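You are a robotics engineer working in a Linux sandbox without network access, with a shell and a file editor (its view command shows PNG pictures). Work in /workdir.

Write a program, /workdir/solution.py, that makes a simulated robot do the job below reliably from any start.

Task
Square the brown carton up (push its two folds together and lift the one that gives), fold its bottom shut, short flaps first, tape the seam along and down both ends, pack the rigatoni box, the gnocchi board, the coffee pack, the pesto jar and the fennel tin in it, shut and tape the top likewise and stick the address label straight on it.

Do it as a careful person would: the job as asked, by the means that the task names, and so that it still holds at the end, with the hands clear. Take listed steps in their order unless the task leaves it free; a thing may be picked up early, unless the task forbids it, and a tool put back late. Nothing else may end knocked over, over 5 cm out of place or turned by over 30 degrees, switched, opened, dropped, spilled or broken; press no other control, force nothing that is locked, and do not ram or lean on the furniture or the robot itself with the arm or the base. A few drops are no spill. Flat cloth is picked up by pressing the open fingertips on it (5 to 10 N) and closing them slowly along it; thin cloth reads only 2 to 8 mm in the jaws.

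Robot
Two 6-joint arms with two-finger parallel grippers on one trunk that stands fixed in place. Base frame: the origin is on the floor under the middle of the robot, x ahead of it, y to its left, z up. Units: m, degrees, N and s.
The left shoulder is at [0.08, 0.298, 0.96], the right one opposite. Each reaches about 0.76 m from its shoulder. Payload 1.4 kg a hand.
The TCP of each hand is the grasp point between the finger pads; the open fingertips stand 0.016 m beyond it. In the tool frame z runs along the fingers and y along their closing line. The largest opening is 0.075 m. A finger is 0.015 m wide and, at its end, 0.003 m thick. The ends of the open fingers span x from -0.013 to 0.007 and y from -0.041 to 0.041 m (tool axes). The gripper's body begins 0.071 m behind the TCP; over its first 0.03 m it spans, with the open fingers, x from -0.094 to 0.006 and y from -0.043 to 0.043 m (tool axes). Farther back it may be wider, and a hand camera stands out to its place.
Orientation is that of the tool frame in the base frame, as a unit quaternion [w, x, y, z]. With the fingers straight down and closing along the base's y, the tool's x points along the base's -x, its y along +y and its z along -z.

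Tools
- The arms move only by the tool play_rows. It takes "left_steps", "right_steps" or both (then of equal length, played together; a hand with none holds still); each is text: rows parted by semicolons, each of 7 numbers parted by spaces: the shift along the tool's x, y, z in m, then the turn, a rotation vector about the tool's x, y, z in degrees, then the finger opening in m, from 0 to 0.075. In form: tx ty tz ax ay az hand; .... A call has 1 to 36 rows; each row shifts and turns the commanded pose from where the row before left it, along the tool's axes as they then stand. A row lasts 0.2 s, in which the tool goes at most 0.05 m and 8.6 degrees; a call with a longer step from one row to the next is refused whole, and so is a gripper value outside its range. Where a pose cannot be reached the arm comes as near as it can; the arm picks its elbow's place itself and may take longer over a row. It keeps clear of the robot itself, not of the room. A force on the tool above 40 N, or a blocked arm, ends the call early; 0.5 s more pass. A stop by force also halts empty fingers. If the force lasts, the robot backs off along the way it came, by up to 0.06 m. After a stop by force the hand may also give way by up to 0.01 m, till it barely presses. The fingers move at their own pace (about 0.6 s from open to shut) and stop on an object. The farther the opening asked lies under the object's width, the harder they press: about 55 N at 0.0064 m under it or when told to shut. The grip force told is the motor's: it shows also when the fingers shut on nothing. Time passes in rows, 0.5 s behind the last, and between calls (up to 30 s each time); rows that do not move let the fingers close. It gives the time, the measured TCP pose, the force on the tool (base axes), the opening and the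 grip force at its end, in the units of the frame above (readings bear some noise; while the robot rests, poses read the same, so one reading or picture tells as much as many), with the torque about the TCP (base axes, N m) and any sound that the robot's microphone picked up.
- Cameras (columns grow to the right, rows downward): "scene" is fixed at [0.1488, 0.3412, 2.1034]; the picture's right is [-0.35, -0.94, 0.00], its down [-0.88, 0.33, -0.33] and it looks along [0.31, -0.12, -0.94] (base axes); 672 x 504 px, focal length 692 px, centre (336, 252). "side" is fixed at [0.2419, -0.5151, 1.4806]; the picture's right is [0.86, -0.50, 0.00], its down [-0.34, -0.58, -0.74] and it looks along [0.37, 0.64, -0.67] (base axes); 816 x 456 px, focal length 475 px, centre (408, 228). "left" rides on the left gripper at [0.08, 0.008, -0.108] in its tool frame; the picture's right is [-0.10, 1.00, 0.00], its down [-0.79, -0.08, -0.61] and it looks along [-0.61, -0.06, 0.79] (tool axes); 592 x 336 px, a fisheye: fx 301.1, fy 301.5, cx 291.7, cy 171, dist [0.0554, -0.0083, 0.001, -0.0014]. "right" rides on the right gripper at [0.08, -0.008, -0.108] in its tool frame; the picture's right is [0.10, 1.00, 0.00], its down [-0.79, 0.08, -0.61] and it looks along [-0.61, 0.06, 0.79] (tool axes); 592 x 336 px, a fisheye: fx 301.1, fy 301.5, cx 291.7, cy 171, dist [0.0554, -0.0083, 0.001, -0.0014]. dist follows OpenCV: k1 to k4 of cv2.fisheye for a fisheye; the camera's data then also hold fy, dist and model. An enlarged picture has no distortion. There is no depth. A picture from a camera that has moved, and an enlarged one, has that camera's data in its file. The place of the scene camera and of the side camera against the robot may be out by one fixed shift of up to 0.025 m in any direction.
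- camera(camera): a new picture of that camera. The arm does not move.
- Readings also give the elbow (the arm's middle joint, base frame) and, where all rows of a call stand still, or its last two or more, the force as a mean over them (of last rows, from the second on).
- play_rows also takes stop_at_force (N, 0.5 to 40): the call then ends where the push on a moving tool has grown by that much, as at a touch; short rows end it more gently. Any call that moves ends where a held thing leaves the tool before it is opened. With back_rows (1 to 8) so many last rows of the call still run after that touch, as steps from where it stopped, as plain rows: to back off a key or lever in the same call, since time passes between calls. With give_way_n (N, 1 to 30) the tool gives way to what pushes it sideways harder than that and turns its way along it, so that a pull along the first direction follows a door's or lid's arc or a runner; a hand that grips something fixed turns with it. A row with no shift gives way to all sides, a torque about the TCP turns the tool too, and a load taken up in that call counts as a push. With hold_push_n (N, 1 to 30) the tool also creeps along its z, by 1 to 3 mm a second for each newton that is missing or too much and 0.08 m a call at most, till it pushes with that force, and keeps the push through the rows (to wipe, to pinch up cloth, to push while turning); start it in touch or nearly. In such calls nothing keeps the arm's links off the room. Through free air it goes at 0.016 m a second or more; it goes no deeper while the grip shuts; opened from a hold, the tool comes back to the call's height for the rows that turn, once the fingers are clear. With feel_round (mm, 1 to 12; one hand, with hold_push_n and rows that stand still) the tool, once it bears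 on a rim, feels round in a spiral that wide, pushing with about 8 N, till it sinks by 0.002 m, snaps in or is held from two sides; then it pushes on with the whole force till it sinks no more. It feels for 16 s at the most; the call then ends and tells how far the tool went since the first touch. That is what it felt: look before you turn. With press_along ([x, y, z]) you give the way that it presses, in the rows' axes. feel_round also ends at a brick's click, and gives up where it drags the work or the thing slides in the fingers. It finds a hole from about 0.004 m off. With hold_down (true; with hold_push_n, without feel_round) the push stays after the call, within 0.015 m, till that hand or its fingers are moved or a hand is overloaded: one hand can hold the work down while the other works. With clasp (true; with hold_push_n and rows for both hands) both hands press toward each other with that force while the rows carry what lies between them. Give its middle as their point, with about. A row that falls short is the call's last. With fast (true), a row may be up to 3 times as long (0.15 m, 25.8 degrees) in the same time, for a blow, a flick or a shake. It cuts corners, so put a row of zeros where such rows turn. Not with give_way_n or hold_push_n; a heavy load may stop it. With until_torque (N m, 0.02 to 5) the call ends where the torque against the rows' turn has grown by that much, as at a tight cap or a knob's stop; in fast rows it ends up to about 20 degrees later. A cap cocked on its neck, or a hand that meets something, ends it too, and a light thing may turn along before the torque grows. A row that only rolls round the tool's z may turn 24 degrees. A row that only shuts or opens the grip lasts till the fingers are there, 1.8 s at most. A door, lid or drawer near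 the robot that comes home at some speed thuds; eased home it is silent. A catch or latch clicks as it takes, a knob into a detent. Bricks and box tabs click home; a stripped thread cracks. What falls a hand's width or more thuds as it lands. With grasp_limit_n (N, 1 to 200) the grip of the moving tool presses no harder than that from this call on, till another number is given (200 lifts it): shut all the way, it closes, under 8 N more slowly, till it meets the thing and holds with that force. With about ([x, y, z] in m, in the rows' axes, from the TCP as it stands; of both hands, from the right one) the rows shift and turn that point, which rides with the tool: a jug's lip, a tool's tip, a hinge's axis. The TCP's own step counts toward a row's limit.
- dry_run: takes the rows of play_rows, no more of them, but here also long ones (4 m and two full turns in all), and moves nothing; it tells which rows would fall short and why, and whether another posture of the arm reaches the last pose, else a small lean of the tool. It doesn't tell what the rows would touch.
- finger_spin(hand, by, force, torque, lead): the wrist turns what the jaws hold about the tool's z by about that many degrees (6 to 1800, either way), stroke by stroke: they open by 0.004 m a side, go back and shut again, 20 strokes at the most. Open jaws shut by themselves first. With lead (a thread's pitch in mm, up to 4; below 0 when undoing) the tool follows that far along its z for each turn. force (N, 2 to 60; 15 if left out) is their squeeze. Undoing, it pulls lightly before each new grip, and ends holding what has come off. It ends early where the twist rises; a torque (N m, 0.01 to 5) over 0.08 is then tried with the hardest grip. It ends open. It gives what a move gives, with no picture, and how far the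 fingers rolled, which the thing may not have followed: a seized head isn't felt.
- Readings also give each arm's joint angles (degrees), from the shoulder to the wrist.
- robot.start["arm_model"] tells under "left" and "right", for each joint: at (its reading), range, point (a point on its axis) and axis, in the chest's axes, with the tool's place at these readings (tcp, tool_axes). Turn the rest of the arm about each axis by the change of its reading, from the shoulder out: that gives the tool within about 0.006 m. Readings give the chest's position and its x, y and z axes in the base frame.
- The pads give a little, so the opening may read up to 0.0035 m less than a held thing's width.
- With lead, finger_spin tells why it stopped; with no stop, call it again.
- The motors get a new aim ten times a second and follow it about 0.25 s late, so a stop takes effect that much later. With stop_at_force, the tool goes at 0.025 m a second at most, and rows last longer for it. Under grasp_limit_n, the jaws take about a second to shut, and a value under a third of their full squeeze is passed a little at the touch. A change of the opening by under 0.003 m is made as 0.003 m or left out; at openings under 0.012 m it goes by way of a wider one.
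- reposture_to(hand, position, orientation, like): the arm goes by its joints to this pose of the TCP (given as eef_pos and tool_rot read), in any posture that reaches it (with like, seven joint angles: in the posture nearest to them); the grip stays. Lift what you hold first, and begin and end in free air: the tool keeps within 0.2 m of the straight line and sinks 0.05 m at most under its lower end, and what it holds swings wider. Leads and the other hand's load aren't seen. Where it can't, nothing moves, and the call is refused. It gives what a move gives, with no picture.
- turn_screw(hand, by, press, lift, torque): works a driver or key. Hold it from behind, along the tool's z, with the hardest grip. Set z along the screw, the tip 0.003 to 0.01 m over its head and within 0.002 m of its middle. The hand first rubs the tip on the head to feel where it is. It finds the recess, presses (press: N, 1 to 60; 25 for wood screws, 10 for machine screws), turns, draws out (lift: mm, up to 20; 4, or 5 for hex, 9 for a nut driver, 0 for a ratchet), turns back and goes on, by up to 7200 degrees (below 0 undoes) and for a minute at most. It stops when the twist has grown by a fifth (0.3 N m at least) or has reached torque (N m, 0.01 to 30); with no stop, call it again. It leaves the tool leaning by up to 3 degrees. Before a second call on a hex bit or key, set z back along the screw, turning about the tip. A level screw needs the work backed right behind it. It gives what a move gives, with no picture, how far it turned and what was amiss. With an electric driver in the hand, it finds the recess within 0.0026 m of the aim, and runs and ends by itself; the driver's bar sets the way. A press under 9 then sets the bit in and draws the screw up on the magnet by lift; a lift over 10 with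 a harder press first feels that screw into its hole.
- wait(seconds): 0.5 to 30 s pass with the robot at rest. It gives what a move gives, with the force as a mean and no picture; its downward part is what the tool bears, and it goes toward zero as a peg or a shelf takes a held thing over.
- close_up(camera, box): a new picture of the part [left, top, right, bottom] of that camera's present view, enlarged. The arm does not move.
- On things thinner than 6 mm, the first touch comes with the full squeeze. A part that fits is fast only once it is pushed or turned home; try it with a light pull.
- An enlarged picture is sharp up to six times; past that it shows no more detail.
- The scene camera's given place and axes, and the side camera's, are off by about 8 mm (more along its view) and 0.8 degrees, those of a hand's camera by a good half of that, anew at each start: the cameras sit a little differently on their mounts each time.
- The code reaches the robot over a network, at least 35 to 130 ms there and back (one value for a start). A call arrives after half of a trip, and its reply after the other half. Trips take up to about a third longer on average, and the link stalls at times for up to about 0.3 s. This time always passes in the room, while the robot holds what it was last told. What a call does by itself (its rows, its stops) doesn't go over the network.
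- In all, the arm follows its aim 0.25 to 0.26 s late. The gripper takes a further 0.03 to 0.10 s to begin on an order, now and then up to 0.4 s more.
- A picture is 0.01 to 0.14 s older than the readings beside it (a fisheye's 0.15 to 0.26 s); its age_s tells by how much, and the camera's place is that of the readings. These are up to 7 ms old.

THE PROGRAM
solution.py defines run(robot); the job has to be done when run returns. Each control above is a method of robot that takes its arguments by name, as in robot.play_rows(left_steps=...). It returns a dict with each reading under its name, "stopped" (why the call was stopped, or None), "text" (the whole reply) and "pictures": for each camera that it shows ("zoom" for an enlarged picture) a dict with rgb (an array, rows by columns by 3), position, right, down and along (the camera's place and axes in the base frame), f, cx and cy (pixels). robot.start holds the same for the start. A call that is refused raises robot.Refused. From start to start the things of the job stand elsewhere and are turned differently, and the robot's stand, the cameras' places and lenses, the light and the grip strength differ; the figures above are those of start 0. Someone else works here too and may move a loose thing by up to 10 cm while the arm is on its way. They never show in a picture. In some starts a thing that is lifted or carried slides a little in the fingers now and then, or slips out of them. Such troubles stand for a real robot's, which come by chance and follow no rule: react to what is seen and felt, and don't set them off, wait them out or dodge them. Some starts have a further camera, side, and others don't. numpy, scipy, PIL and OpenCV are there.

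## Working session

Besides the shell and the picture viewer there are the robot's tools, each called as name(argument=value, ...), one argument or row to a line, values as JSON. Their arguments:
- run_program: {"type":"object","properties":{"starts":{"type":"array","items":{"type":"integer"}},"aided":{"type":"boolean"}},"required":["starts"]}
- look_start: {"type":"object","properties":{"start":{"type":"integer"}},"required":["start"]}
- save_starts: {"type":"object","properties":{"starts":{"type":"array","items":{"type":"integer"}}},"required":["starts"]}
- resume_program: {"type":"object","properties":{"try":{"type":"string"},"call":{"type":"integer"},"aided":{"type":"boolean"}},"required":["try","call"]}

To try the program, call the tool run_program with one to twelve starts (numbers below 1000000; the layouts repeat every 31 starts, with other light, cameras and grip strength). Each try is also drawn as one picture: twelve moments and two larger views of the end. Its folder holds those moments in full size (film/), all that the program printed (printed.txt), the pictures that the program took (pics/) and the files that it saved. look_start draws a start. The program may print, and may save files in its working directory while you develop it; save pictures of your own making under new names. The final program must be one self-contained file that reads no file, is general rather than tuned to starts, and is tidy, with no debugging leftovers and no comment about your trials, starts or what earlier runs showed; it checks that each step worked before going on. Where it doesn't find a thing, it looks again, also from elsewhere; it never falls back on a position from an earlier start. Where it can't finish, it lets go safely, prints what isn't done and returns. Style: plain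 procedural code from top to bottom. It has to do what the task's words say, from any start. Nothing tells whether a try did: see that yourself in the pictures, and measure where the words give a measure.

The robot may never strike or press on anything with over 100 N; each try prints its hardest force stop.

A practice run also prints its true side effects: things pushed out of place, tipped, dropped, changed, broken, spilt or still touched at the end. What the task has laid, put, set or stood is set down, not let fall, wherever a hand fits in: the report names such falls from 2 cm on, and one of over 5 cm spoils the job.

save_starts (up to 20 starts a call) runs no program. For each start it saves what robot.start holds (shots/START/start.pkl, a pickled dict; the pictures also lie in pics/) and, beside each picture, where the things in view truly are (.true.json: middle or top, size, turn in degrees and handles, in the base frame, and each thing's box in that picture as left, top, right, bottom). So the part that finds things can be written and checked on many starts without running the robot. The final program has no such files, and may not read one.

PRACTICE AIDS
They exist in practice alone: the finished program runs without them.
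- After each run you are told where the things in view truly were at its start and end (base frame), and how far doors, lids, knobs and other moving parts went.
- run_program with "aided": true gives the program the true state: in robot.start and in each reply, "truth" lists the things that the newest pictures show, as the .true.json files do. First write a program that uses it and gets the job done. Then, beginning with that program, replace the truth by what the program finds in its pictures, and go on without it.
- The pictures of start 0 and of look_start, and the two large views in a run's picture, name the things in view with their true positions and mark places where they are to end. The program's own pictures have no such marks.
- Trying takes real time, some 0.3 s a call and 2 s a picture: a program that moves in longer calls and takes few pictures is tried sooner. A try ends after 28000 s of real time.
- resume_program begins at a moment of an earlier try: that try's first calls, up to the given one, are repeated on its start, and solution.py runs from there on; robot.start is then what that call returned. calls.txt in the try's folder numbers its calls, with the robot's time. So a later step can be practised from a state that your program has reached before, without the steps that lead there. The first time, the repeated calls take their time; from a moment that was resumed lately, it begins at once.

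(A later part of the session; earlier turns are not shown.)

```bash
cd /workdir; cat plan.py; sed -n 1,330p job.py
```

```text
CAMERA = vec(0.08, 0, -0.108)
REST = vec(8, -55, 130, 75, 90, 0)
ROLLER, HUB, HANDLE, GUN_MASS = 0.012, vec(-0.099, 0.06, 0), vec(-0.193, 0.036, -0.003), vec(-0.113, 0.045, 0)


def block(middle, yaw, length, breadth, top, bottom=TABLE):
    return vec(middle[0], middle[1], (top + bottom) / 2), rz(yaw), vec(length, breadth, top - bottom) / 2


STAND = block((0, 0), 0, 0.316, 0.86, 0.893, 0.82)


def loose_blocks(without=None):
    """The goods on the table, the label's feeder and the tape gun."""
    blocks = [block(at.p, at.yaw, GOODS[name].size[0], GOODS[name].size[-1], at.p[2])
              for name, at in S.goods.items() if name != without]
    if S.label:
        blocks.append(block(S.label.p + 0.026 * rz(S.label.yaw) @ X, S.label.yaw, 0.15, 0.14, 0.82))
    if S.gun:
        G = rz(S.gun.yaw)
        blocks += [block(S.gun.p, S.gun.yaw, 0.11, 0.11, 0.8), block(S.gun.p + G @ vec(-0.04, -0.035, 0), S.gun.yaw, 0.32, 0.06, 0.8)]
    return blocks


def room_blocks():
    """The table, the robot's stand, and all that lies to the left of the goods or behind them."""
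    return [block((0.5, 0), 0, 3, 3, TABLE, 0), STAND,
            block((0.5, S.bounds[1] + 0.5), 0, 3, 1, 2), block((S.bounds[0] + 0.5, 0.5), 0, 1, 1.2, 1.0)]


def carton_block(box):
    return block(box.c, heading(box.F), 2 * HALF_WIDE + 0.01, 2 * HALF_LONG + 0.01, box.c[2] + FLAP * cos(min(box.upper)))


def gaps(points, blocks):
    """How far each point is from the nearest block."""
    middle, F, half = (np.array(part) for part in zip(*blocks))
    d = np.abs(np.einsum("...mj,mjk->...mk", points[..., None, :] - middle, F)) - half
    return (np.linalg.norm(np.maximum(d, 0), axis=-1) + np.minimum(d.max(-1), 0)).min(-1)


def to_spare(hand, way):
    """How many degrees the joints have left at a waypoint; below 0, it is out of reach."""
    errors = S.errors[hand]
    q, spare = solve_arm(hand, way.p - errors[6:9], way.R)
    return min(spare + 3, (q - errors[:6] - LIMITS[:, 0]).min(), (LIMITS[:, 1] - q + errors[:6]).min(), q[2] - 24 + min(spare, 0))


def strain(pairs, blocks=()):
    """How many degrees the joints lack for these waypoints of the hands, plus the millimetres that they lack in room."""
    return sum(max(0, 3 - to_spare(h, way)) + 1000 * max(0, 0.028 - leeway(h, way, [STAND]))
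               + (1000 * max(0, 0.012 - leeway(h, way, blocks)) if blocks else 0) for pair in pairs for h, way in pair.items())


def cheapest(options, extra):
    """Of pairs of a cost and a choice, the one that costs least when the extra cost of its choice is added."""
    best = (np.inf, None)
    for cost, choice in sorted(options, key=lambda option: option[0]):
        if cost < best[0]:
            best = min(best, (cost + extra(choice), choice), key=lambda option: option[0])
    return best


def arm_balls(hand, way):
    """The arm from its elbow on, as middles and radii."""
    q = solve_arm(hand, way.p, way.R)[0]
    shoulder, elbow, pitch, wrist, _, _ = arm_points(hand, q)
    half = (0.075 if way.grip is None else way.grip) / 2
    fingers = [(x, s * y, z, r) for s in (1, -1) for x, y, z, r in
               ((0.003, half + 0.001, 0.012, 0.003), (-0.009, half + 0.001, 0.012, 0.003), (-0.004, half + 0.006, -0.015, 0.007),
                (-0.03, half + 0.006, -0.015, 0.007), (-0.012, half + 0.022, -0.058, 0.009), (-0.07, half + 0.022, -0.058, 0.009),
                (-0.005, 0.035, -0.083, 0.012), (-0.083, 0.035, -0.083, 0.012))]
    own = np.array(fingers + [(-0.044, 0, -0.125, 0.032), (-0.044, 0, -0.166, 0.035), (*CAMERA, 0.022)])
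    motor = wrist + 0.065 * unit(np.cross(np.cross(Z, pitch - shoulder), pitch - wrist))
    points = np.vstack([way.p + own[:, :3] @ way.R.T, motor, np.linspace(pitch, elbow, 5)])
    return points, np.r_[own[:, 3], 0.03, [0.042] * 5]


def leeway(hand, way, blocks):
    """The room between the arm and the blocks."""
    points, radii = arm_balls(hand, way)
    return (gaps(points, blocks) - radii).min()


def look_at(hand, target, distance, azimuths, blocks=()):
    """Takes a picture of the target with the hand's camera, from as steeply above as the arm allows."""
    blocks, now = [*blocks, *room_blocks(), *loose_blocks()], solve_arm(hand, *S.cmd[hand][:2])[0]

    def view(azimuth, tilt):
        R = tool(azimuth, tilt - 17)
        way = Way(target - distance * tool(azimuth, tilt) @ Z - R @ CAMERA, R, 0.075)
        swing = np.abs(solve_arm(hand, way.p, R)[0] - now).max()
        return tilt + 0.1 * swing + 9999 * max(0, 0.025 - leeway(hand, way, blocks)) + 50 * strain([{hand: way}]), way

    travel({hand: min((view(a, t) for a in azimuths for t in range(0, 61, 10)), key=lambda v: v[0])[1]}, rest=1)
    return snap(hand)


def free_spot(ideal, work, yaws=(0,), extra=lambda box: 0):
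    """The carton as near to the ideal as it stands well on the table, is clear of other things, and lets the hands work."""
    shifts, options = np.arange(-0.18, 0.181, 0.01), []
    moves = np.stack(np.meshgrid(shifts, shifts, [0.0]), -1).reshape(-1, 3)
    for yaw in yaws:
        box = moved(ideal, (0, 0, yaw))
        rim = np.array([on(box, a * HALF_WIDE, b * HALF_LONG, up) for a in (-1, -0.5, 0, 0.5, 1) for b in np.linspace(-1, 1, 7)
                        for up in (-WALL, -0.04, 0.02, FLAP)]) * vec(1, 1, 0) + (TABLE + 0.01) * Z
        gap = np.array([gaps(moves + point, loose_blocks()) for point in np.unique(rim.round(3), axis=0)]).min(0)
        short = np.maximum(S.edge + 0.09 - middle_of(box)[0], 0.19 - rim[:, 0].min()) - moves[:, 0]
        costs = np.linalg.norm(moves, axis=1) + 0.002 * abs(yaw) + 10 * np.maximum(0, 0.02 - gap) + 20 * np.maximum(0, short)
        options += [(costs[k], moved(box, moves[k])) for k in np.argsort(costs)[:250]]
    return cheapest(options, lambda box: 0.008 * (strain(work(box), loose_blocks()) + extra(box)))[1]


def watch(box):
    """Puts both hands up beside the carton, with their cameras on it."""
    middle = middle_of(box)
    travel({h: tip(vec(min(middle[0] - 0.07, 0.36), middle[1] + 0.21 * s, middle[2] + 0.17), tool(-65 * s, 28), 0.075)
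            for h, s in SIDE.items()}, rest=1)


def carton_pictures(box):
    return [snap("scene", middle_of(box), 0.25), snap("left"), snap("right")]


def go_to_rest(turn=0):
    rest = {h: Way(*arm_points(h, REST + vec(turn, 0, 0, 0, 0, 0))[4:], 0.075) for h in SIDE}
    away = {h: way for h, way in rest.items() if np.linalg.norm(way.p - S.cmd[h].p) > 0.001 or h in S.adrift}
    if away:
        travel(away)


def best_fit(pics, guesses, reach, turns=(0,)):
    """The best fit that begins at one of the guesses or, while none is good, within the reach of them."""
    steps = np.arange(-reach, reach + 0.01, 0.06)
    shifts = [(x, y, a) for a in turns for x in steps for y in steps] + [(0, 0, 20), (0, 0, -20)]
    fits = []
    for shift in sorted(shifts, key=lambda shift: np.linalg.norm(shift * vec(1, 1, 0.004))):
        fits += [fit_carton(pics, moved(box, shift)) for box in guesses]
        if max(fit.support for fit in fits) > 0.6:
            break
    return max(fits, key=lambda fit: fit.support)


def locate(*guesses):
    """Looks where the carton is and how it stands. If it isn't near a guess, looks for it with the arms out of the way."""
    for _ in range(2):
        watch(guesses[0])
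        fit = best_fit(carton_pictures(guesses[0]), guesses, 0.06)
        if fit.support > 0.42:
            S.around = [carton_block(fit.box)]
            return fit
        go_to_rest()
        guesses = [best_fit([snap("scene", middle_of(guesses[0]), 0.4)], guesses, 0.18, (0, 30, -30)).box]
    raise Unfinished("the carton is not to be seen as it should stand")


OTHER = {"left": "right", "right": "left"}
INNER_FINGER = TIP + 0.039 * Y


def need(result, what):
    if not result:
        raise Unfinished(what)
    return result


def both(pairs):
    return {h: [pair[h] for pair in pairs] for h in SIDE}


def put_back(hand):
    """Sets what the hand holds down where it was taken."""
    source, here = S.sources[hand], Way(*pose(hand), 0)
    if np.linalg.norm((source.p - here.p)[:2]) > 0.03:
        high = max(here.p[2] + 0.08, 1.0 if hand == "right" else 0.85)
        play({hand: [raised(here, high - here.p[2])]}, step=0.015)
        play({hand: swing_path(hand, raised(source, high - source.p[2]))}, step=0.02, swing=5)
    play({hand: [raised(source, 0.02)]}, step=0.02)
    play({hand: [source]}, step=0.008, rest=1)


def back_off():
    """Puts back what the hands hold, opens them and draws them back and up."""
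    call("wait", seconds=1)
    for hand in SIDE:
        with suppress(Stopped):
            if hand in S.sources and width(hand) > 0.015:
                put_back(hand)
        unload(hand)
        way = Way(*pose(hand), max(S.cmd[hand].grip, min(0.075, width(hand) + 0.015)))
        with suppress(Stopped):
            if np.linalg.norm(way.p - arm_points(hand, REST)[4]) > 0.1:
                play({hand: [S.cmd[hand]._replace(grip=way.grip)]}, rest=2)
                play({hand: [drawn_back(way, 0.04), raised(drawn_back(way, 0.07), max(0.02, 0.96 - way.p[2]))]}, step=0.015)


def unload(hand):
    S.point[hand], S.load[hand] = TIP, (0.0, ZERO)
    S.sources.pop(hand, None)


def tried(action, *args):
    """Runs an action; if a move of it is stopped, the hands back off."""
    try:
        action(*args)
        return True
    except Stopped as why:
        print("Stopped:", why)
        back_off()
        return False


def study_postures(hand, box, count=10):
    """Varied postures of one arm from which its camera sees most of the flat carton's outline."""
    random, s, middle = np.random.default_rng(4), SIDE[hand], middle_of(box)
    corners = middle + footprint((0.28, 0.41), heading(box.F))
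    rim = np.array([np.linspace(a, b, 10) for a, b in zip(corners, np.roll(corners, 1, 0))])
    lens, (p0, R0), postures = S.robot.start["pictures"][hand], S.first[hand], []
    for _ in range(20000):
        p = middle + vec(random.uniform(-0.15, 0.1), s * random.uniform(-0.05, 0.28), random.uniform(0.15, 0.3))
        R = (rz(bearing(p - vec(0.06, 0.3 * s, 0))) @ ry(-random.uniform(-15, 45)) @ rx(random.uniform(-45, 45))
             @ DOWN @ rz(random.uniform(-100, 100)))
        q, spare = solve_arm(hand, p, R)
        eye = p + R @ CAMERA
        if spare < 6 or not 0.26 < p[0] < 0.56 or eye[2] < 0.93 or eye[0] < 0.2 or max(p[1], eye[1]) > 0.34:
            continue
        u, v = (project(shifted(lens, eye, R @ R0.T), rim) - (lens["cx"], 0)).T
        seen = (np.abs(u) < 285) & (v > 5) & ((v < 140) | (v < 280) & ((np.abs(u) > v - 60) | (np.abs(u) < 60)))
        if (seen.sum(0) >= 3).sum() >= 3 and seen.sum() >= 22:
            postures.append(q)
        if len(postures) == count:
            break
    order = [REST]
    while postures:
        order.append(postures.pop(np.argmin([np.abs(q - order[-1]).max() for q in postures])))
    return order[1:]


def study_carton():
    """Finds the flat carton and learns from many views of it how far the arms and cameras are from their readings."""
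    play({h: joint_path(h, REST) for h in SIDE}, step=0.04, rest=1)
    for _ in range(3):
        S.overview = snap("scene")
        box = find_flat_carton(S.overview)
        if not box:
            continue
        pics, high = [snap("scene", middle_of(box))], vec(0, -10, -15, 0, 0, 0)
        for hand in SIDE:
            postures = need(study_postures(hand, box), "the flat carton is out of the hands' sight")
            play({hand: joint_path(hand, (REST + postures[0]) / 2 + high)}, step=0.045, swing=8)
            for q in postures:
                play({hand: joint_path(hand, q)}, step=0.045, swing=8, rest=2)
                pics.append(snap(hand))
            play({hand: joint_path(hand, (REST + q) / 2 + high, REST)}, step=0.045, swing=8)
        box, support = calibrate(pics, box)
        S.cmd = {h: Way(*true_pose(h, *S.sent[h], S.errors[h]), 0.075) for h in SIDE}
        again = fit_carton([snap("scene", middle_of(box))], box)
        if min(support.values()) > 0.45 and again.support > 0.4 and np.linalg.norm(again.box.c - box.c) < 0.004:
            return box
    raise Unfinished("the flat carton was not found")


def find_gun(close):
    """Finds the tape gun's hub and yaw; with close, or where the scene camera doesn't show it, by the right hand's camera."""
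    near = S.gun.p if S.gun else vec(S.edge + 0.25, -0.45, TABLE + 0.05)
    pic = snap("scene")
    for shift in (0, 0, 0.08, -0.08, 0, None):
        hub = find_hub(pic, near, 0.2)
        handle = find_handle(pic, hub.p)
        log('gun %.2f %.2f' % (hub.score, handle.score))
        if hub.score > 0.8:
            near = hub.p
        if hub.score > 0.9 and handle.score > 1.1 and not close:
            return Find(handle.p + rz(handle.yaw) @ vec(0.128, 0.024, 0), handle.yaw, handle.score)
        if shift is not None:
            pic, close = look_at("right", near + vec(-0.07, shift * (hub.score < 0.8) - 0.012, 0), 0.29, (-80, 100), S.around), False
    raise Unfinished("the tape gun was not found")


def on_table(P):
    """Where goods may lie: within the left arm's reach."""
    return np.hypot(P[..., 0] - 0.06, P[..., 1] - 0.3) < 0.77


def widen_bounds():
    """Where goods lie there is table, so the wall and whatever stands behind them are farther off."""
    for name, at in S.goods.items():
        S.bounds = np.maximum(S.bounds, (at.p + footprint(GOODS[name].size, at.yaw)).max(0)[:2] + 0.035)


def survey(box):
    """Notes where the table ends and where the other things lie."""
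    pic = snap("scene")
    S.edge = min(near_table_edge(pic), middle_of(box)[0] - 0.09)
    flat = [block(middle_of(box), heading(box.F), 0.28, 0.41, 1.0)]
    for name in GOODS:
        found = find_good(pic, name, (0.48, 0.15), (0.29, 0.4), allowed=lambda P: on_table(P) & (gaps(P, flat) > 0.015))
        if found.score > 1.0:
            S.goods[name] = found
    found = find_label(pic, (0.65, -0.3), (0.22, 0.22), LABEL_LEVEL)
    S.label = found if found.score > 1.2 else None
    S.bounds = vec(max(0.68, S.edge + 0.46), 0.44)
    widen_bounds()
    S.gun, S.roller = find_gun(False), -GUN_GRASP.T @ HANDLE


def at_left_fold(base, angle, newtons, off=0.0, up=0.0):
    """The shut left fingers on the table against the lower fold. The base is the middle of the wall that lies there."""
    down = min(newtons, ramp(angle, [10, 30, 45], [10, 2, 0]))
    return tip(on(base, 0, 0.127 + off, up + ramp(angle, [35, 60], [0.001, 0.006])),
               base.F @ rx(-ramp(angle, [65, 95], [17, 32])) @ DOWN, 0, base.F @ vec(0, -newtons, -down))


def toward_left_fold(base, angle):
    return base.F @ unit(vec(0, 0.24 + 0.17 * cos(angle), -0.17 * sin(angle)))


def at_right_fold(base, gap, angle, newtons, lift=0.005, off=0.0, down=0.0):
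    """One right fingertip in the crease of the fold that rises. While that lies flat, the other one reaches the table."""
    R = base.F @ ry(-min(12, angle / 5)) @ rx(25) @ DOWN
    fold = on(base, 0, -0.121 - 0.173 * cos(angle) - off, (gap + 0.006) * sin(25) + 0.173 * (sin(angle) - sin(2)) + lift)
    return tip(fold - (gap / 2 + 0.003) * R @ Y, R, gap, newtons * toward_left_fold(base, angle) - down * Z)


def round_right_fold(base, angle, newtons=0.0, down=0.0, off=0.0, back=0.0):
    """The open right fingers with the risen fold between their tips. Past square, the left one rests on top."""
    R, depth = base.F @ ry(-10) @ rx(30) @ DOWN, ramp(angle, [85, 97], [0.022, 0.032])
    finger = on(base, 0, -0.125 - 0.17 * cos(angle) + depth * cos(max(angle, 60)) / sin(max(angle, 60)) - off, 0.008 + 0.17 * sin(angle) - depth)
    return tip(finger + R @ vec(0, 0.0325, -back), R, 0.065, newtons * toward_left_fold(base, angle) - down * Z)


def base_of(box):
    F = rz(heading(box.F))
    return Box(middle_of(box) * vec(1, 1, 0) + TABLE * Z + 0.085 * cos(box.angle) * F @ Y, F)


def lying_on(base, angles):
    return [lying(on(base, 0, -0.085 * cos(angle), 0), heading(base.F), angle) for angle in angles]


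def break_creases(base, gap):
    """Pushes the two folds together and lifts the right one, till the walls have their first bend."""
    def move(lefts, rights, **options):
        play({"left": [at_left_fold(base, *at) for at in lefts], "right": [at_right_fold(base, gap, *at) for at in rights]}, **options)

    travel({"left": at_left_fold(base, 2, 0, 0.004, 0.1), "right": at_right_fold(base, gap, 2, 0, 0.1, 0.008)})
    move([(2, 0, 0.004, 0.004)], [(2, 0, 0.004, 0.008)], step=0.02, rest=1)
    play({"left": [at_left_fold(base, 2, 0, 0.002)._replace(push=-8 * Z)], "right": [at_right_fold(base, gap, 2, 0, 0, 0.006, 8)]}, step=0.008)
    move([(2, push) for push in (8, 14, 14, 20, 28)], [(2, 8, 0, 0, 8), (2, 14, 0, 0, 6), (2, 14, 0), (2, 20, 0.008), (4, 28, 0.008)], step=0.008, rest=1)
    arc = ((8, 28), (12, 24), (20, 19), (35, 15), (50, 11), (62, 9), (75, 8))
    move([(min(angle, 35), ramp(angle, [8, 20], [1, 0.8]) * push) for angle, push in arc], arc, step=0.012, rest=4)
    peek('eighty')
    if np.linalg.norm(contact("right") - contact("right", S.cmd["right"])) < 0.03:
        move([(35, 5), (35, 3), (35, 1), (30, 0, 0.008, 0.01)], [(60, 5), (45, 3), (30, 1), (20, 0, 0.005, 0.012)], step=0.02)
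    else:
        move([(35, 10)] * 3 + [(30, 0, 0.008, 0.01)], [(35, 10), (15, 10), (2, 10), (2, 0, 0.005, 0.012)], step=0.02)
    play({h: [raised(S.cmd[h], 0.13)] for h in SIDE})


def roomy_base(base, start):
    """Where the carton should slide to while its walls are swung, so that both arms have room."""
    def cost(slid):
        backing = at_left_fold(slid, 95, 0)
        return (strain([{"left": backing, "right": round_right_fold(slid, 138)}])
                + 500 * max(0, 0.04 - leeway("left", backing, loose_blocks())) + 40 * abs(slid.c[1] + 0.04))

    return min((base._replace(c=on(base, 0, -by, 0)) for by in np.arange(0, 0.01 + 0.15 * max(0, cos(start)), 0.01)), key=cost)


def swing_walls(base, start, end):
    """Swings the walls well past square, so that they spring back to about square, while the base slides to the end."""
    travel({"left": at_left_fold(base, start, 0, 0.03, 0.15), "right": raised(round_right_fold(base, start, 0, 0, 0.018, 0.05), 0.06, 0.065)})
    play({"left": [at_left_fold(base, start, 0, 0.012, 0.02), at_left_fold(base, start, 0, 0.004)],
          "right": [round_right_fold(base, start, 0, 0, 0.018, back) for back in (0.05, 0)]}, step=0.02)
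    peek('cage')
    arc = [(base._replace(c=base.c + ramp(t, [0.3, 0.8], [0, 1]) * (end.c - base.c)), ramp(t, [0, 1], [start, 92]), ramp(t, [0, 0.7], [2, 8]))
           for t in np.linspace(0, 1, 11)]
    play({"left": [at_left_fold(*at) for at in arc], "right": [round_right_fold(*at) for at in arc]}, step=0.012, rest=1)
    peek('ninety')
    base = end
    play({"left": [at_left_fold(base, 100, 4)], "right": [round_right_fold(base, 100, 6, 7)]}, step=0.008, rest=1)
    peek('hundred')
    last = S.cmd["left"]
    play({"left": [Way(drawn_back(last, by).p + 0.5 * by * base.F @ Y, last.R) for by in (0.01, 0.06, 0.15)],
          "right": [round_right_fold(base, angle, 3, 11) for angle in (102, 106, 112)]}, step=0.015)
    play({"right": [round_right_fold(base, angle, 1, ramp(angle, [112, 135], [12, 8])) for angle in (118, 126, 132, 139)]}, step=0.012, rest=1)
    peek('over')
    call("wait", seconds=5)
    play({"right": [round_right_fold(base, angle, 0, ramp(angle, [95, 130], [0, 5])) for angle in range(130, 79, -10)]
          + [round_right_fold(base, 80, 0, 0, 0.015, back) for back in (0, 0.07)]}, step=0.02)


def square_up(box):
    gaps_to_try = iter((0.0145, 0.0125, 0.017, 0.0145))
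    for _ in range(7):
        base = base_of(box)
        if box.angle < 10:
            tried(break_creases, base, need(next(gaps_to_try, 0), "the folds do not give"))
            fit = locate(*lying_on(base, (20, 2, 35)))
        else:
            end = roomy_base(base, box.angle)
            tried(swing_walls, base, box.angle, end)
            fit = locate(*lying_on(end, (88, 65, 45)), box)
        box = lying(middle_of(fit.box), heading(fit.box.F), max(2.0, fit.shape[0]))
        if 72 < box.angle < 108:
            return lying(middle_of(box), heading(box.F))
    raise Unfinished("the walls do not stay square")


def clasping(middle, yaw, pitches, half, newtons=0.0):
    """Both hands, with shut fingers against the short walls. The pitch is one for both, or one for each."""
    F = rz(yaw)
    return {h: tip(middle + F @ vec(0, s * half, 0), F @ ry(-pitch) @ rx(-s * 30) @ DOWN, 0, -s * newtons * F @ Y)
            for (h, s), pitch in zip(SIDE.items(), np.broadcast_to(pitches, 2))}


def easy_pitches(places, half, liked=35):
    """The pitch for each hand that suits it best at all these places, which are a middle and a yaw each."""
    return [cheapest([(0.05 * abs(pitch - liked), pitch) for pitch in range(10, 61, 10)],
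                     lambda pitch: strain([{h: clasping(p, yaw, pitch, half)[h]} for p, yaw in places], loose_blocks()))[1] for h in SIDE]


def over_clasp(point, yaw):
    return clasping(point + 0.1 * Z, yaw, easy_pitches([(point + 0.1 * Z, yaw)], 0.17), 0.17)


def clasp(point, yaw, pitches, newtons):
    travel(over_clasp(point, yaw))
    play(both([clasping(point, yaw, pitches, 0.145)]))
    play(both([clasping(point, yaw, pitches, 0.124), clasping(point, yaw, pitches, 0.124, newtons)]), step=0.007, rest=2)


def unclasp(point, yaw, pitches):
    play(both([clasping(point, yaw, pitches, 0.124), clasping(point, yaw, pitches, 0.15)]), step=0.012)
    play(both([over_clasp(point, yaw)]))


def shift_carton(box, goal):
    """Takes the carton between both hands to another place and turns it. Once it is packed, it slides there."""
    a, b = (middle_of(at) + 0.015 * Z for at in (box, goal))
    yaws, (newtons, lift) = (heading(box.F), heading(goal.F)), (11, 0) if S.packed else (7, 0.015)
    pitches = easy_pitches(list(zip((a, b), yaws)), 0.14)
    clasp(a, yaws[0], pitches, newtons)
    play(both([clasping(a + t * (b - a) + lift * Z, ramp(t, [0, 1], yaws), pitches, 0.124, newtons) for t in np.linspace(0, 1, 8)]),
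         step=0.012, swing=5)
    play(both([clasping(b - 0.002 * Z, yaws[1], pitches, 0.124, newtons)]), step=0.006, rest=1)
    peek('shifted')
    unclasp(b, yaws[1], pitches)


def holding(box):
    place = middle_of(box) + 0.015 * Z, heading(box.F)
    return [clasping(*place, easy_pitches([place], 0.14), 0.14)]


def bring_carton(box, goal):
    """Shifts the carton till it is seen at the goal."""
    for _ in range(3):
        if np.linalg.norm(box.c - goal.c) < 0.02 and abs(heading(box.F) - heading(goal.F)) < 5:
            break
        box = locate(*[goal] if tried(shift_carton, box, goal) else [box, goal]).box
    return box


def tipping(box, hold):
    return [clasping(on(box, hold[0], 0, hold[1]), heading(box.F), 62, 0.14)]


def tip_over(box, goal, hold):
    """Takes the carton by its short walls at the hold (across, up), turns it a quarter forward and sets it down."""
    a, b = (on(at, hold[0], 0, hold[1]) for at in (box, goal))
    yaws = heading(box.F), heading(goal.F)
    clasp(a, yaws[0], 62, 7)
    peek('clasp')
    high = max(a[2], b[2]) + 0.055
    path = [(0, min(high, a[2] + 0.06), 55), (0.6, high, 30), (1, high - 0.02, -5)]
    play(both([clasping(vec(*(a + t * (b - a))[:2], z), ramp(t, [0, 1], yaws), pitch, 0.124, 7) for t, z, pitch in path]),
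         step=0.015, swing=5, rest=2)
    peek('hang')
    play(both([clasping(b, yaws[1], -5, 0.124, 7)]), step=0.008, rest=2)
    unclasp(b, yaws[1], -5)


def stand_on_flaps(box):
```

```bash
cd /workdir; sed -n 330,640p job.py
```

```text
def stand_on_flaps(box):
    """Stands the squared carton on its top flaps, with its bottom up."""
    hold = (0, 0.03 - WALL / 2)
    for _ in range(3):
        if strain(tipping(box, hold), loose_blocks()) > 4:
            box = bring_carton(box, free_spot(lying((0.43, -0.05), 0), lambda at: tipping(at, hold)))
        goal = free_spot(standing((0.42, -0.04), 0), folding, (0, -10, 10))
        tried(tip_over, box, goal, hold)
        box = locate(goal, lying(on(goal, 0.03, 0, 0), heading(goal.F)), box).box
        if not is_lying(box):
            return box
    raise Unfinished("the carton does not stand")


def turn_upright(box):
    """Turns the carton onto its taped bottom, a quarter turn at a time."""
    first, second = (-0.03, -0.006 - WALL / 2), (0, 0.035 - WALL / 2)
    for _ in range(5):
        if is_lying(box):
            goal = packing_spot()
            tried(tip_over, box, goal, second)
            box = locate(goal, lying(on(goal, 0.03, 0, 0), heading(goal.F), lower=SHUT), box).box
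        else:
            if strain(tipping(box, first), loose_blocks()) > 4:
                box = bring_carton(box, free_spot(standing((0.44, -0.08), 0, SHUT), lambda at: tipping(at, first) + holding(at)))
            goal = free_spot(lying((0.44, -0.08), 0, lower=SHUT), lambda at: tipping(at, second))
            tried(tip_over, box, Box(on(goal, 0, 0, -WALL), goal.F @ ry(180)), first)
            box = locate(goal, standing(on(goal, 0, 0, -0.02), heading(goal.F), lower=SHUT), box).box
        if box.lower == SHUT and not is_lying(box):
            return bring_carton(box, packing_spot())
    raise Unfinished("the carton does not get onto its bottom")


def on_short_flap(box, hand, angle, newtons=0.0, off=0.0):
    """The open fingers on the outside of a short flap, pushing square to it."""
    s, radius = SIDE[hand], ramp(angle, [30, 75], [0.06, 0.05])
    along, up = HALF_LONG - radius * sin(angle) + (0.007 + off) * cos(angle), radius * cos(angle) + 0.003 * sin(angle) - 0.0035
    return tip(on(box, 0, s * along, up), box.F @ tool(-90 * s, ramp(angle, [60, 120], [32, 20])), 0.06,
               newtons * box.F @ vec(0, -s * cos(angle), -sin(angle)))


def on_short_flaps(box, angle, newtons=0.0, off=0.0):
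    return {h: on_short_flap(box, h, angle, newtons, off) for h in SIDE}


def astride(box, lean, gap, up, along=0.085, down=0.0):
    """Both hands astride the ends of the far long flap, with their inner fingertips over the short flaps."""
    L = box.F @ ry(-lean)
    return {h: tip(on(box, HALF_WIDE - 0.037 - 0.2 * max(up, 0), s * along, up) + (gap / 2 + 0.0015) * L @ X,
                   L @ tool(-90 * s, 60), gap, -down * Z) for h, s in SIDE.items()}


def on_long_flap(box, hand, angle, radius, along, off=0.0, push=ZERO):
    """The shut left fingers on the outside of the near flap, or the inner one of the open right fingers on the far flap.

    When that flap is flat, the outer finger stands behind the far wall."""
    s = SIDE[hand]
    across = HALF_WIDE - radius * sin(angle) + (0.006 + off) * cos(angle)
    point = on(box, -s * across, along, radius * cos(angle) + (0.004 + off) * sin(angle))
    if hand == "left":
        return tip(point, box.F @ ry(-15) @ tool(-90, 45), 0, box.F @ push)
    R = box.F @ ry(-15) @ tool(90, 45, 42)
    return Way(point - R @ INNER_FINGER, R, 0.075, box.F @ push)


def fold_short_flaps(box):
    """Bends both short flaps in at once, step by step as they give, and on past flat so that they lose their spring."""
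    travel(on_short_flaps(box, 0, 0, 0.05))
    play(both([on_short_flaps(box, 0, 0, 0.015), on_short_flaps(box, 5, 3)]), step=0.015)
    for _ in range(14):
        left, right = ((contact(h) - box.c) @ box.F for h in SIDE)
        angle = np.degrees(np.arctan2(HALF_LONG + 0.006 - (left[1] - right[1]) / 2, (left[2] + right[2]) / 2 + 0.001))
        push = np.mean([effort(h) @ unit(on_short_flap(box, h, angle, 1).push) for h in SIDE])
        if angle > 108:
            break
        play(both([on_short_flaps(box, min(angle + 14, 120), np.clip(push, 3, 14))]), step=0.008)
    else:
        raise Stopped("the short flaps do not go down")
    peek('bent')
    play(both([on_short_flaps(box, a, ramp(a, [60, 105], [0, 3])) for a in range(105, -1, -15)]), step=0.025)


def lean_far_flap(box):
    """Holds the short flaps down and bends the far flap over them, so that it keeps them down."""
    play(both([astride(box, 25, 0.075, 0.075, 0.18), astride(box, 15, 0.075, 0.05, 0.14)]))
    play(both([astride(box, 15, 0.075, 0.035, 0.105), astride(box, 15, 0.075, 0.018, 0.09, 3),
               astride(box, 15, 0.075, -0.006, down=9)]), step=0.01, rest=1)
    peek('in')
    play(both([astride(box, lean, gap, ramp(lean, [15, 72], [-0.006, 0.002]), down=9)
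               for lean, gap in ((30, 0.07), (45, 0.06), (60, 0.045), (66, 0.033), (70, 0.022), (72, 0.0125))]),
         step=0.006, swing=4, rest=2)
    peek('lean')
    call("wait", seconds=8)
    play(both([astride(box, 70, 0.025, 0.002, down=7), astride(box, 64, 0.045, 0.001, down=5),
               astride(box, 55, 0.075, 0.0, down=3), astride(box, 50, 0.075, 0.014)]), step=0.006, swing=4, rest=1)
    peek('open')
    play(both([astride(box, 50, 0.075, 0.018, 0.14), astride(box, 45, 0.075, 0.06, 0.2)]), step=0.02)
    peek('out')


def flap_way(box, hand, angle, newtons=0.0, off=0.0):
    push = newtons * vec(SIDE[hand] * cos(angle), 0, -sin(angle))
    along = ramp(angle, [30, 90], [-0.015, 0.015]) if hand == "left" else -0.005
    return on_long_flap(box, hand, angle, ramp(angle, [30, 80], [0.068, 0.052]), along, off, push)


def press_long_flap(box, hand, backing):
    """Bends a long flap flat, always pushing square to it, while the other hand holds the carton at its waypoint."""
    s, other = SIDE[hand], OTHER[hand]
    for _ in range(14):
        held = box._replace(c=on(box, ((contact(other) - contact(other, backing)) @ box.F)[0], 0, 0))
        across, _, up = (contact(hand) - held.c) @ box.F
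        angle = np.degrees(np.arctan2(HALF_WIDE + s * across + 0.004, up - 0.004))
        normal = box.F @ vec(s * cos(angle + 5), 0, -sin(angle + 5))
        push = np.clip(effort(hand) @ normal, 3, 14) * normal
        if angle > 83:
            break
        play({hand: [flap_way(held, hand, min(angle + 14, 90))._replace(push=push)],
              other: [backing._replace(push=backing.push - 0.8 * push * vec(1, 1, 0))]}, step=0.008)
    play({hand: [flap_way(box, hand, 90, 18)], other: [backing]}, step=0.01, rest=1)


def fold_long_flaps(box):
    """Presses the far flap flat while the left hand backs the carton, then the near flap."""
    S.point["right"] = INNER_FINGER
    play({"left": [on_long_flap(box, "left", 0, 0.06, 0.17, 0.03)] + [on_long_flap(box, "left", 0, 0.012, 0, off) for off in (0.025, 0.001)],
          "right": [on_long_flap(box, "right", 30, 0.08, -0.15, 0.035)] + [flap_way(box, "right", 30, 0, off) for off in (0.03, 0.005)]})
    press_long_flap(box, "right", S.cmd["left"])
    peek('far')
    backing = on_long_flap(box, "right", 90, 0.062, -0.005, 0, vec(0, 0, -18))
    play({"left": [on_long_flap(box, "left", 0, 0.012, 0, 0.015), flap_way(box, "left", 0, 0, 0.015), flap_way(box, "left", 0)],
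          "right": [S.cmd["right"], backing]})
    press_long_flap(box, "left", backing)
    peek('near')
    call("wait", seconds=8)
    play(both([{h: flap_way(box, h, *at) for h in SIDE} for at in ((88, 8), (72, 4), (55, 0), (45, 0, 0.015))]
              + [{h: on_long_flap(box, h, 45, 0.08, 0.17 * s, 0.04) for h, s in SIDE.items()}]), step=0.02)
    S.point["right"] = TIP
    peek('free')


def folding(box):
    return [astride(box, 15, 0.075, 0.035, 0.105), astride(box, 72, 0.0125, 0.002), {h: flap_way(box, h, 90) for h in SIDE},
            {"left": on_long_flap(box, "left", 0, 0.012, 0), "right": flap_way(box, "right", 30)}, on_short_flaps(box, 120)]


def fold_flaps(box):
    """Folds the upper flaps in, the short ones first. The long ones spring back part of the way."""
    box, far = bring_carton(box, free_spot(standing((0.42, -0.04 - 0.02 * bool(S.packed)), 0, lower=box.lower), folding, (0, -10, 10))), 0
    for _ in range(3):
        if far > 18 or tried(fold_short_flaps, box) and tried(lean_far_flap, box):
            tried(fold_long_flaps, box)
        _, box, (_, near, far, *_) = locate(*(box._replace(upper=upper) for upper in (SPRUNG, (5, 40, 88, 88), (5, 5, 25, 25))))
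        if min(near, far) > 35:
            return box._replace(upper=SPRUNG)
    raise Unfinished("the flaps do not stay folded")


GUN_GRASP = tool(180, -20)


def at_handle(yaw, hand_yaw, up=0.0, grip=None):
    """The right hand at the handle of the gun, as it lies when turned to that yaw about its roll."""
    return Way(vec(*S.gun.p[:2], TABLE + 0.029 + up) + rz(yaw) @ (HANDLE - HUB), rz(hand_yaw) @ GUN_GRASP, grip)


def gun_yaw_in_reach():
    yaw = S.gun.yaw
    while solve_arm("right", *at_handle(yaw, yaw)[:2])[0][5] - S.errors["right"][5] > 113 and yaw < S.gun.yaw + 40:
        yaw += 1
    return yaw


def fetch_gun():
    """Swings the handle round to where the wrist can take it, grips it and lifts the gun."""
    S.gun = find_gun(True)
    yaw, held = S.gun.yaw, gun_yaw_in_reach()
    travel({"right": at_handle(yaw, held - 3, 0.14, 0.07)}, rest=1)
    seen = find_handle(snap("right"), S.gun.p)
    log('handle %.2f' % seen.score, ((seen.p - S.gun.p) @ rz(yaw) * 1000 + vec(128, 24, 0))[:2].round(0), wrap(seen.yaw - yaw))
    play({"right": [at_handle(yaw, held - 3, up) for up in (0.05, 0)]}, rest=1)
    play({"right": [at_handle((yaw + held) / 2, held, 0, 0.05), at_handle(held, held, 0, 0.035), at_handle(held, held, 0, 0)]},
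         step=0.008, rest=4, grasp_limit_n=200)
    if not 0.018 < width("right") < 0.027:
        raise Stopped("the gun's handle is not in the jaws")
    S.point["right"] = S.roller = -GUN_GRASP.T @ HANDLE
    S.sources["right"] = S.cmd["right"]
    S.load["right"] = (4.8, S.point["right"] + GUN_GRASP.T @ GUN_MASS)
    play({"right": [at_handle(held, held, 0.05)]}, step=0.012)
    play({"right": [at_handle(held, held, 0.24)]})


def return_gun():
    yaw, held = S.gun.yaw, gun_yaw_in_reach()
    play({"right": swing_path("right", at_handle(held, held, 0.24)) + [at_handle(held, held, 0.04)]}, step=0.02, swing=5)
    play({"right": [at_handle(held, held)]}, step=0.008, rest=1)
    unload("right")
    play({"right": [at_handle(held, held, 0, 0.03), at_handle((yaw + held) / 2, held, 0, 0.04),
                    at_handle(yaw - 4, held - 3, 0, 0.05), at_handle(yaw, held - 3, 0, 0.07)]}, step=0.008, rest=1)
    play({"right": [at_handle(yaw, held - 3, 0.05), at_handle(yaw, held, 0.22)]})


def gun_way(box, along, up, slope, forward=0.0, down=0.0):
    """The roller's middle over the seam, with the handle raised by slope from the way that the tape is laid."""
    nose = box.F @ vec(0, -cos(slope), -sin(slope))
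    axle = -box.F @ X
    R = np.column_stack([nose, np.cross(axle, nose), axle]) @ GUN_GRASP
    return Way(on(box, 0, along, up) - R @ S.roller, R, None, box.F @ vec(0, forward, -down))


def across_seam(box, up, grip, newtons=0.0):
    return tip(on(box, 0, 0.085, up), box.F @ tool(-90, 40), grip, -newtons * Z)


def beside_seam(box, up, newtons=0.0, forward=0.0):
    return tip(on(box, 0.064, 0, up), tool(-95, 65), 0, box.F @ vec(0, forward, -newtons))


def roller_along(box):
    return ((contact("right") - box.c) @ box.F)[1]


def hold_flaps(box):
    travel({"left": across_seam(box, 0.1, 0.07)})
    play({"left": [across_seam(box, 0.06, 0.07)]})
    play({"left": [across_seam(box, 0.04, 0.07), across_seam(box, 0.02, 0.06, 10), across_seam(box, 0.003, 0.045, 20)]}, step=0.01, rest=2)


def taping(box):
    return [{"left": across_seam(box, 0.003, 0.045)}, {"left": beside_seam(box, 0.004)}] + [
        {"right": gun_way(box, *at)} for at in ((-0.155, 0.02, 95), (-0.155, -0.058, 98), (0.14, 0.012, 42), (0.14, -0.055, 42))]


def lay_tape(box):
    """Rolls the tape up the right wall, along the seam and down the left wall, and cuts it."""
    end, top = HALF_LONG + ROLLER, ROLLER + 0.0016
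    hold_flaps(box)
    play({"right": swing_path("right", gun_way(box, -end - 0.02, top + 0.03, 92))}, step=0.03, swing=6)
    play({"right": [gun_way(box, -end - 0.02, -0.058, 98)]}, step=0.015)
    peek('ready')
    play({"right": [gun_way(box, -end, -0.058, 98), gun_way(box, -end, -0.058, 98, 8)]}, step=0.008, rest=1)
    S.into = box.F @ Y
    guide("right", [gun_way(box, roller_along(box), up, 98, 8) for up in (-0.05, -0.028, -0.011)], step=0.008)
    peek('wall')
    edge = roller_along(box)
    log('edge %.0f' % (1000 * (edge + end)))
    box = box._replace(c=on(box, 0, edge + end, 0))
    for up in np.arange(0.002, 0.04, 0.006):
        play({"right": [gun_way(box, -end + 0.003, up - 0.004, 98, 3), gun_way(box, -end + 0.012, up, 98, 3)]}, step=0.006)
        log('up %.0f %.0f' % (1000 * up, 1000 * (roller_along(box) + end)))
        if roller_along(box) > 0.02 - end:
            break
    else:
        raise Stopped("the roller does not get over the rim")
    play({"right": [gun_way(box, -0.098, max(up, top), 98, 1)]}, step=0.008)
    guide("right", [gun_way(box, along, top, 98, 0, 8) for along in (-0.094, -0.07)], step=0.012, rest=1)
    sunk = np.clip(on(box, 0, 0, top)[2] - contact("right")[2], -0.014, 0.014)
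    log('sunk %.0f' % (1000 * sunk))
    S.point["right"] = S.roller = S.roller - sunk * GUN_GRASP.T @ X
    guide("right", [gun_way(box, along, top, 98, 0, 8) for along in (-0.03, 0.015)], step=0.012)
    peek('half')
    play({"left": [across_seam(box, 0.003, 0.045), across_seam(box, 0.04, 0.045), drawn_back(across_seam(box, 0.05, 0), 0.06),
                   beside_seam(box, 0.08)._replace(p=beside_seam(box, 0.08).p + 0.18 * Y)]}, step=0.025)
    guide("right", [gun_way(box, along, top, slope, 0, 8) for along, slope in
                    ((0.04, 85), (0.065, 70), (0.088, 55), (0.108, 43))], step=0.012, swing=5)
    peek('top')
    play({"left": [beside_seam(box, 0.04), beside_seam(box, 0.012)]})
    play({"left": [beside_seam(box, 0.004), beside_seam(box, 0.004, 25)]}, step=0.01)
    play({"right": [gun_way(box, 0.11, top + 0.001, 42, 1), gun_way(box, end + 0.007, top - 0.002, 42, 1),
                    gun_way(box, end + 0.007, -0.011, 42, 0, 1)]}, step=0.006, rest=1)
    peek('over')
    play({"left": [beside_seam(box, 0.004, 25, 3)], "right": [gun_way(box, end, -0.012, 42, -6, 1)]}, step=0.007, rest=1)
    log('far wall %.0f' % (1000 * (roller_along(box) - end)))
    S.into = -box.F @ Y
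    guide("right", [gun_way(box, roller_along(box), up, 42, -6) for up in (-0.02, -0.04, -0.054)], step=0.008)
    peek('down')
    cut_tape(box)


def cut_tape(box):
    """Tips the gun till its blade is heard to go through the tape, and takes both hands off the carton."""
    S.snapped, wall = False, roller_along(box)
    for off, up, slope, push in ((0.002, -0.056, 52, 4), (0.004, -0.058, 58, 2), (0.008, -0.06, 64, 0), (0.014, -0.062, 70, 0),
                                 (0.035, -0.07, 70, 0), (0.06, -0.075, 70, 0)):
        play({"right": [gun_way(box, wall + off, up, slope, -push)]}, step=0.006, swing=4, rest=1)
        if S.snapped:
            break
    else:
        raise Stopped("the tape is not cut")
    log('cut', slope, '%.0f' % (1000 * (wall - HALF_LONG - ROLLER)))
    play({"right": [gun_way(box, wall + max(off, 0.04), up + 0.01, 42), gun_way(box, wall + 0.05, 0.05, 50)]}, step=0.015)
    play({"left": [beside_seam(box, 0.004), beside_seam(box, 0.05), raised(drawn_back(beside_seam(box, 0.05), 0.15), 0.05)]})
    play({"right": [gun_way(box, 0.05, 0.1, 70)]})


def tape_seam(box):
    """Tapes the upper seam and puts the gun back. The tape holds if the flaps then stay flat."""
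    for _ in range(3):
        box = bring_carton(box, free_spot(standing((0.42, -0.12), 50, SPRUNG, box.lower), lambda at: taping(at) + holding(at), (0, 4)))
        mark('turn%d' % bool(S.packed))
        laid = tried(fetch_gun) and tried(lay_tape, box)
        if laid:
            tried(return_gun)
        box = locate(box._replace(upper=SHUT), box).box
        inspect(box, 'tape%d' % bool(S.packed))
        if box.upper == SHUT:
            return box
    raise Unfinished("the tape does not hold the flaps")
```

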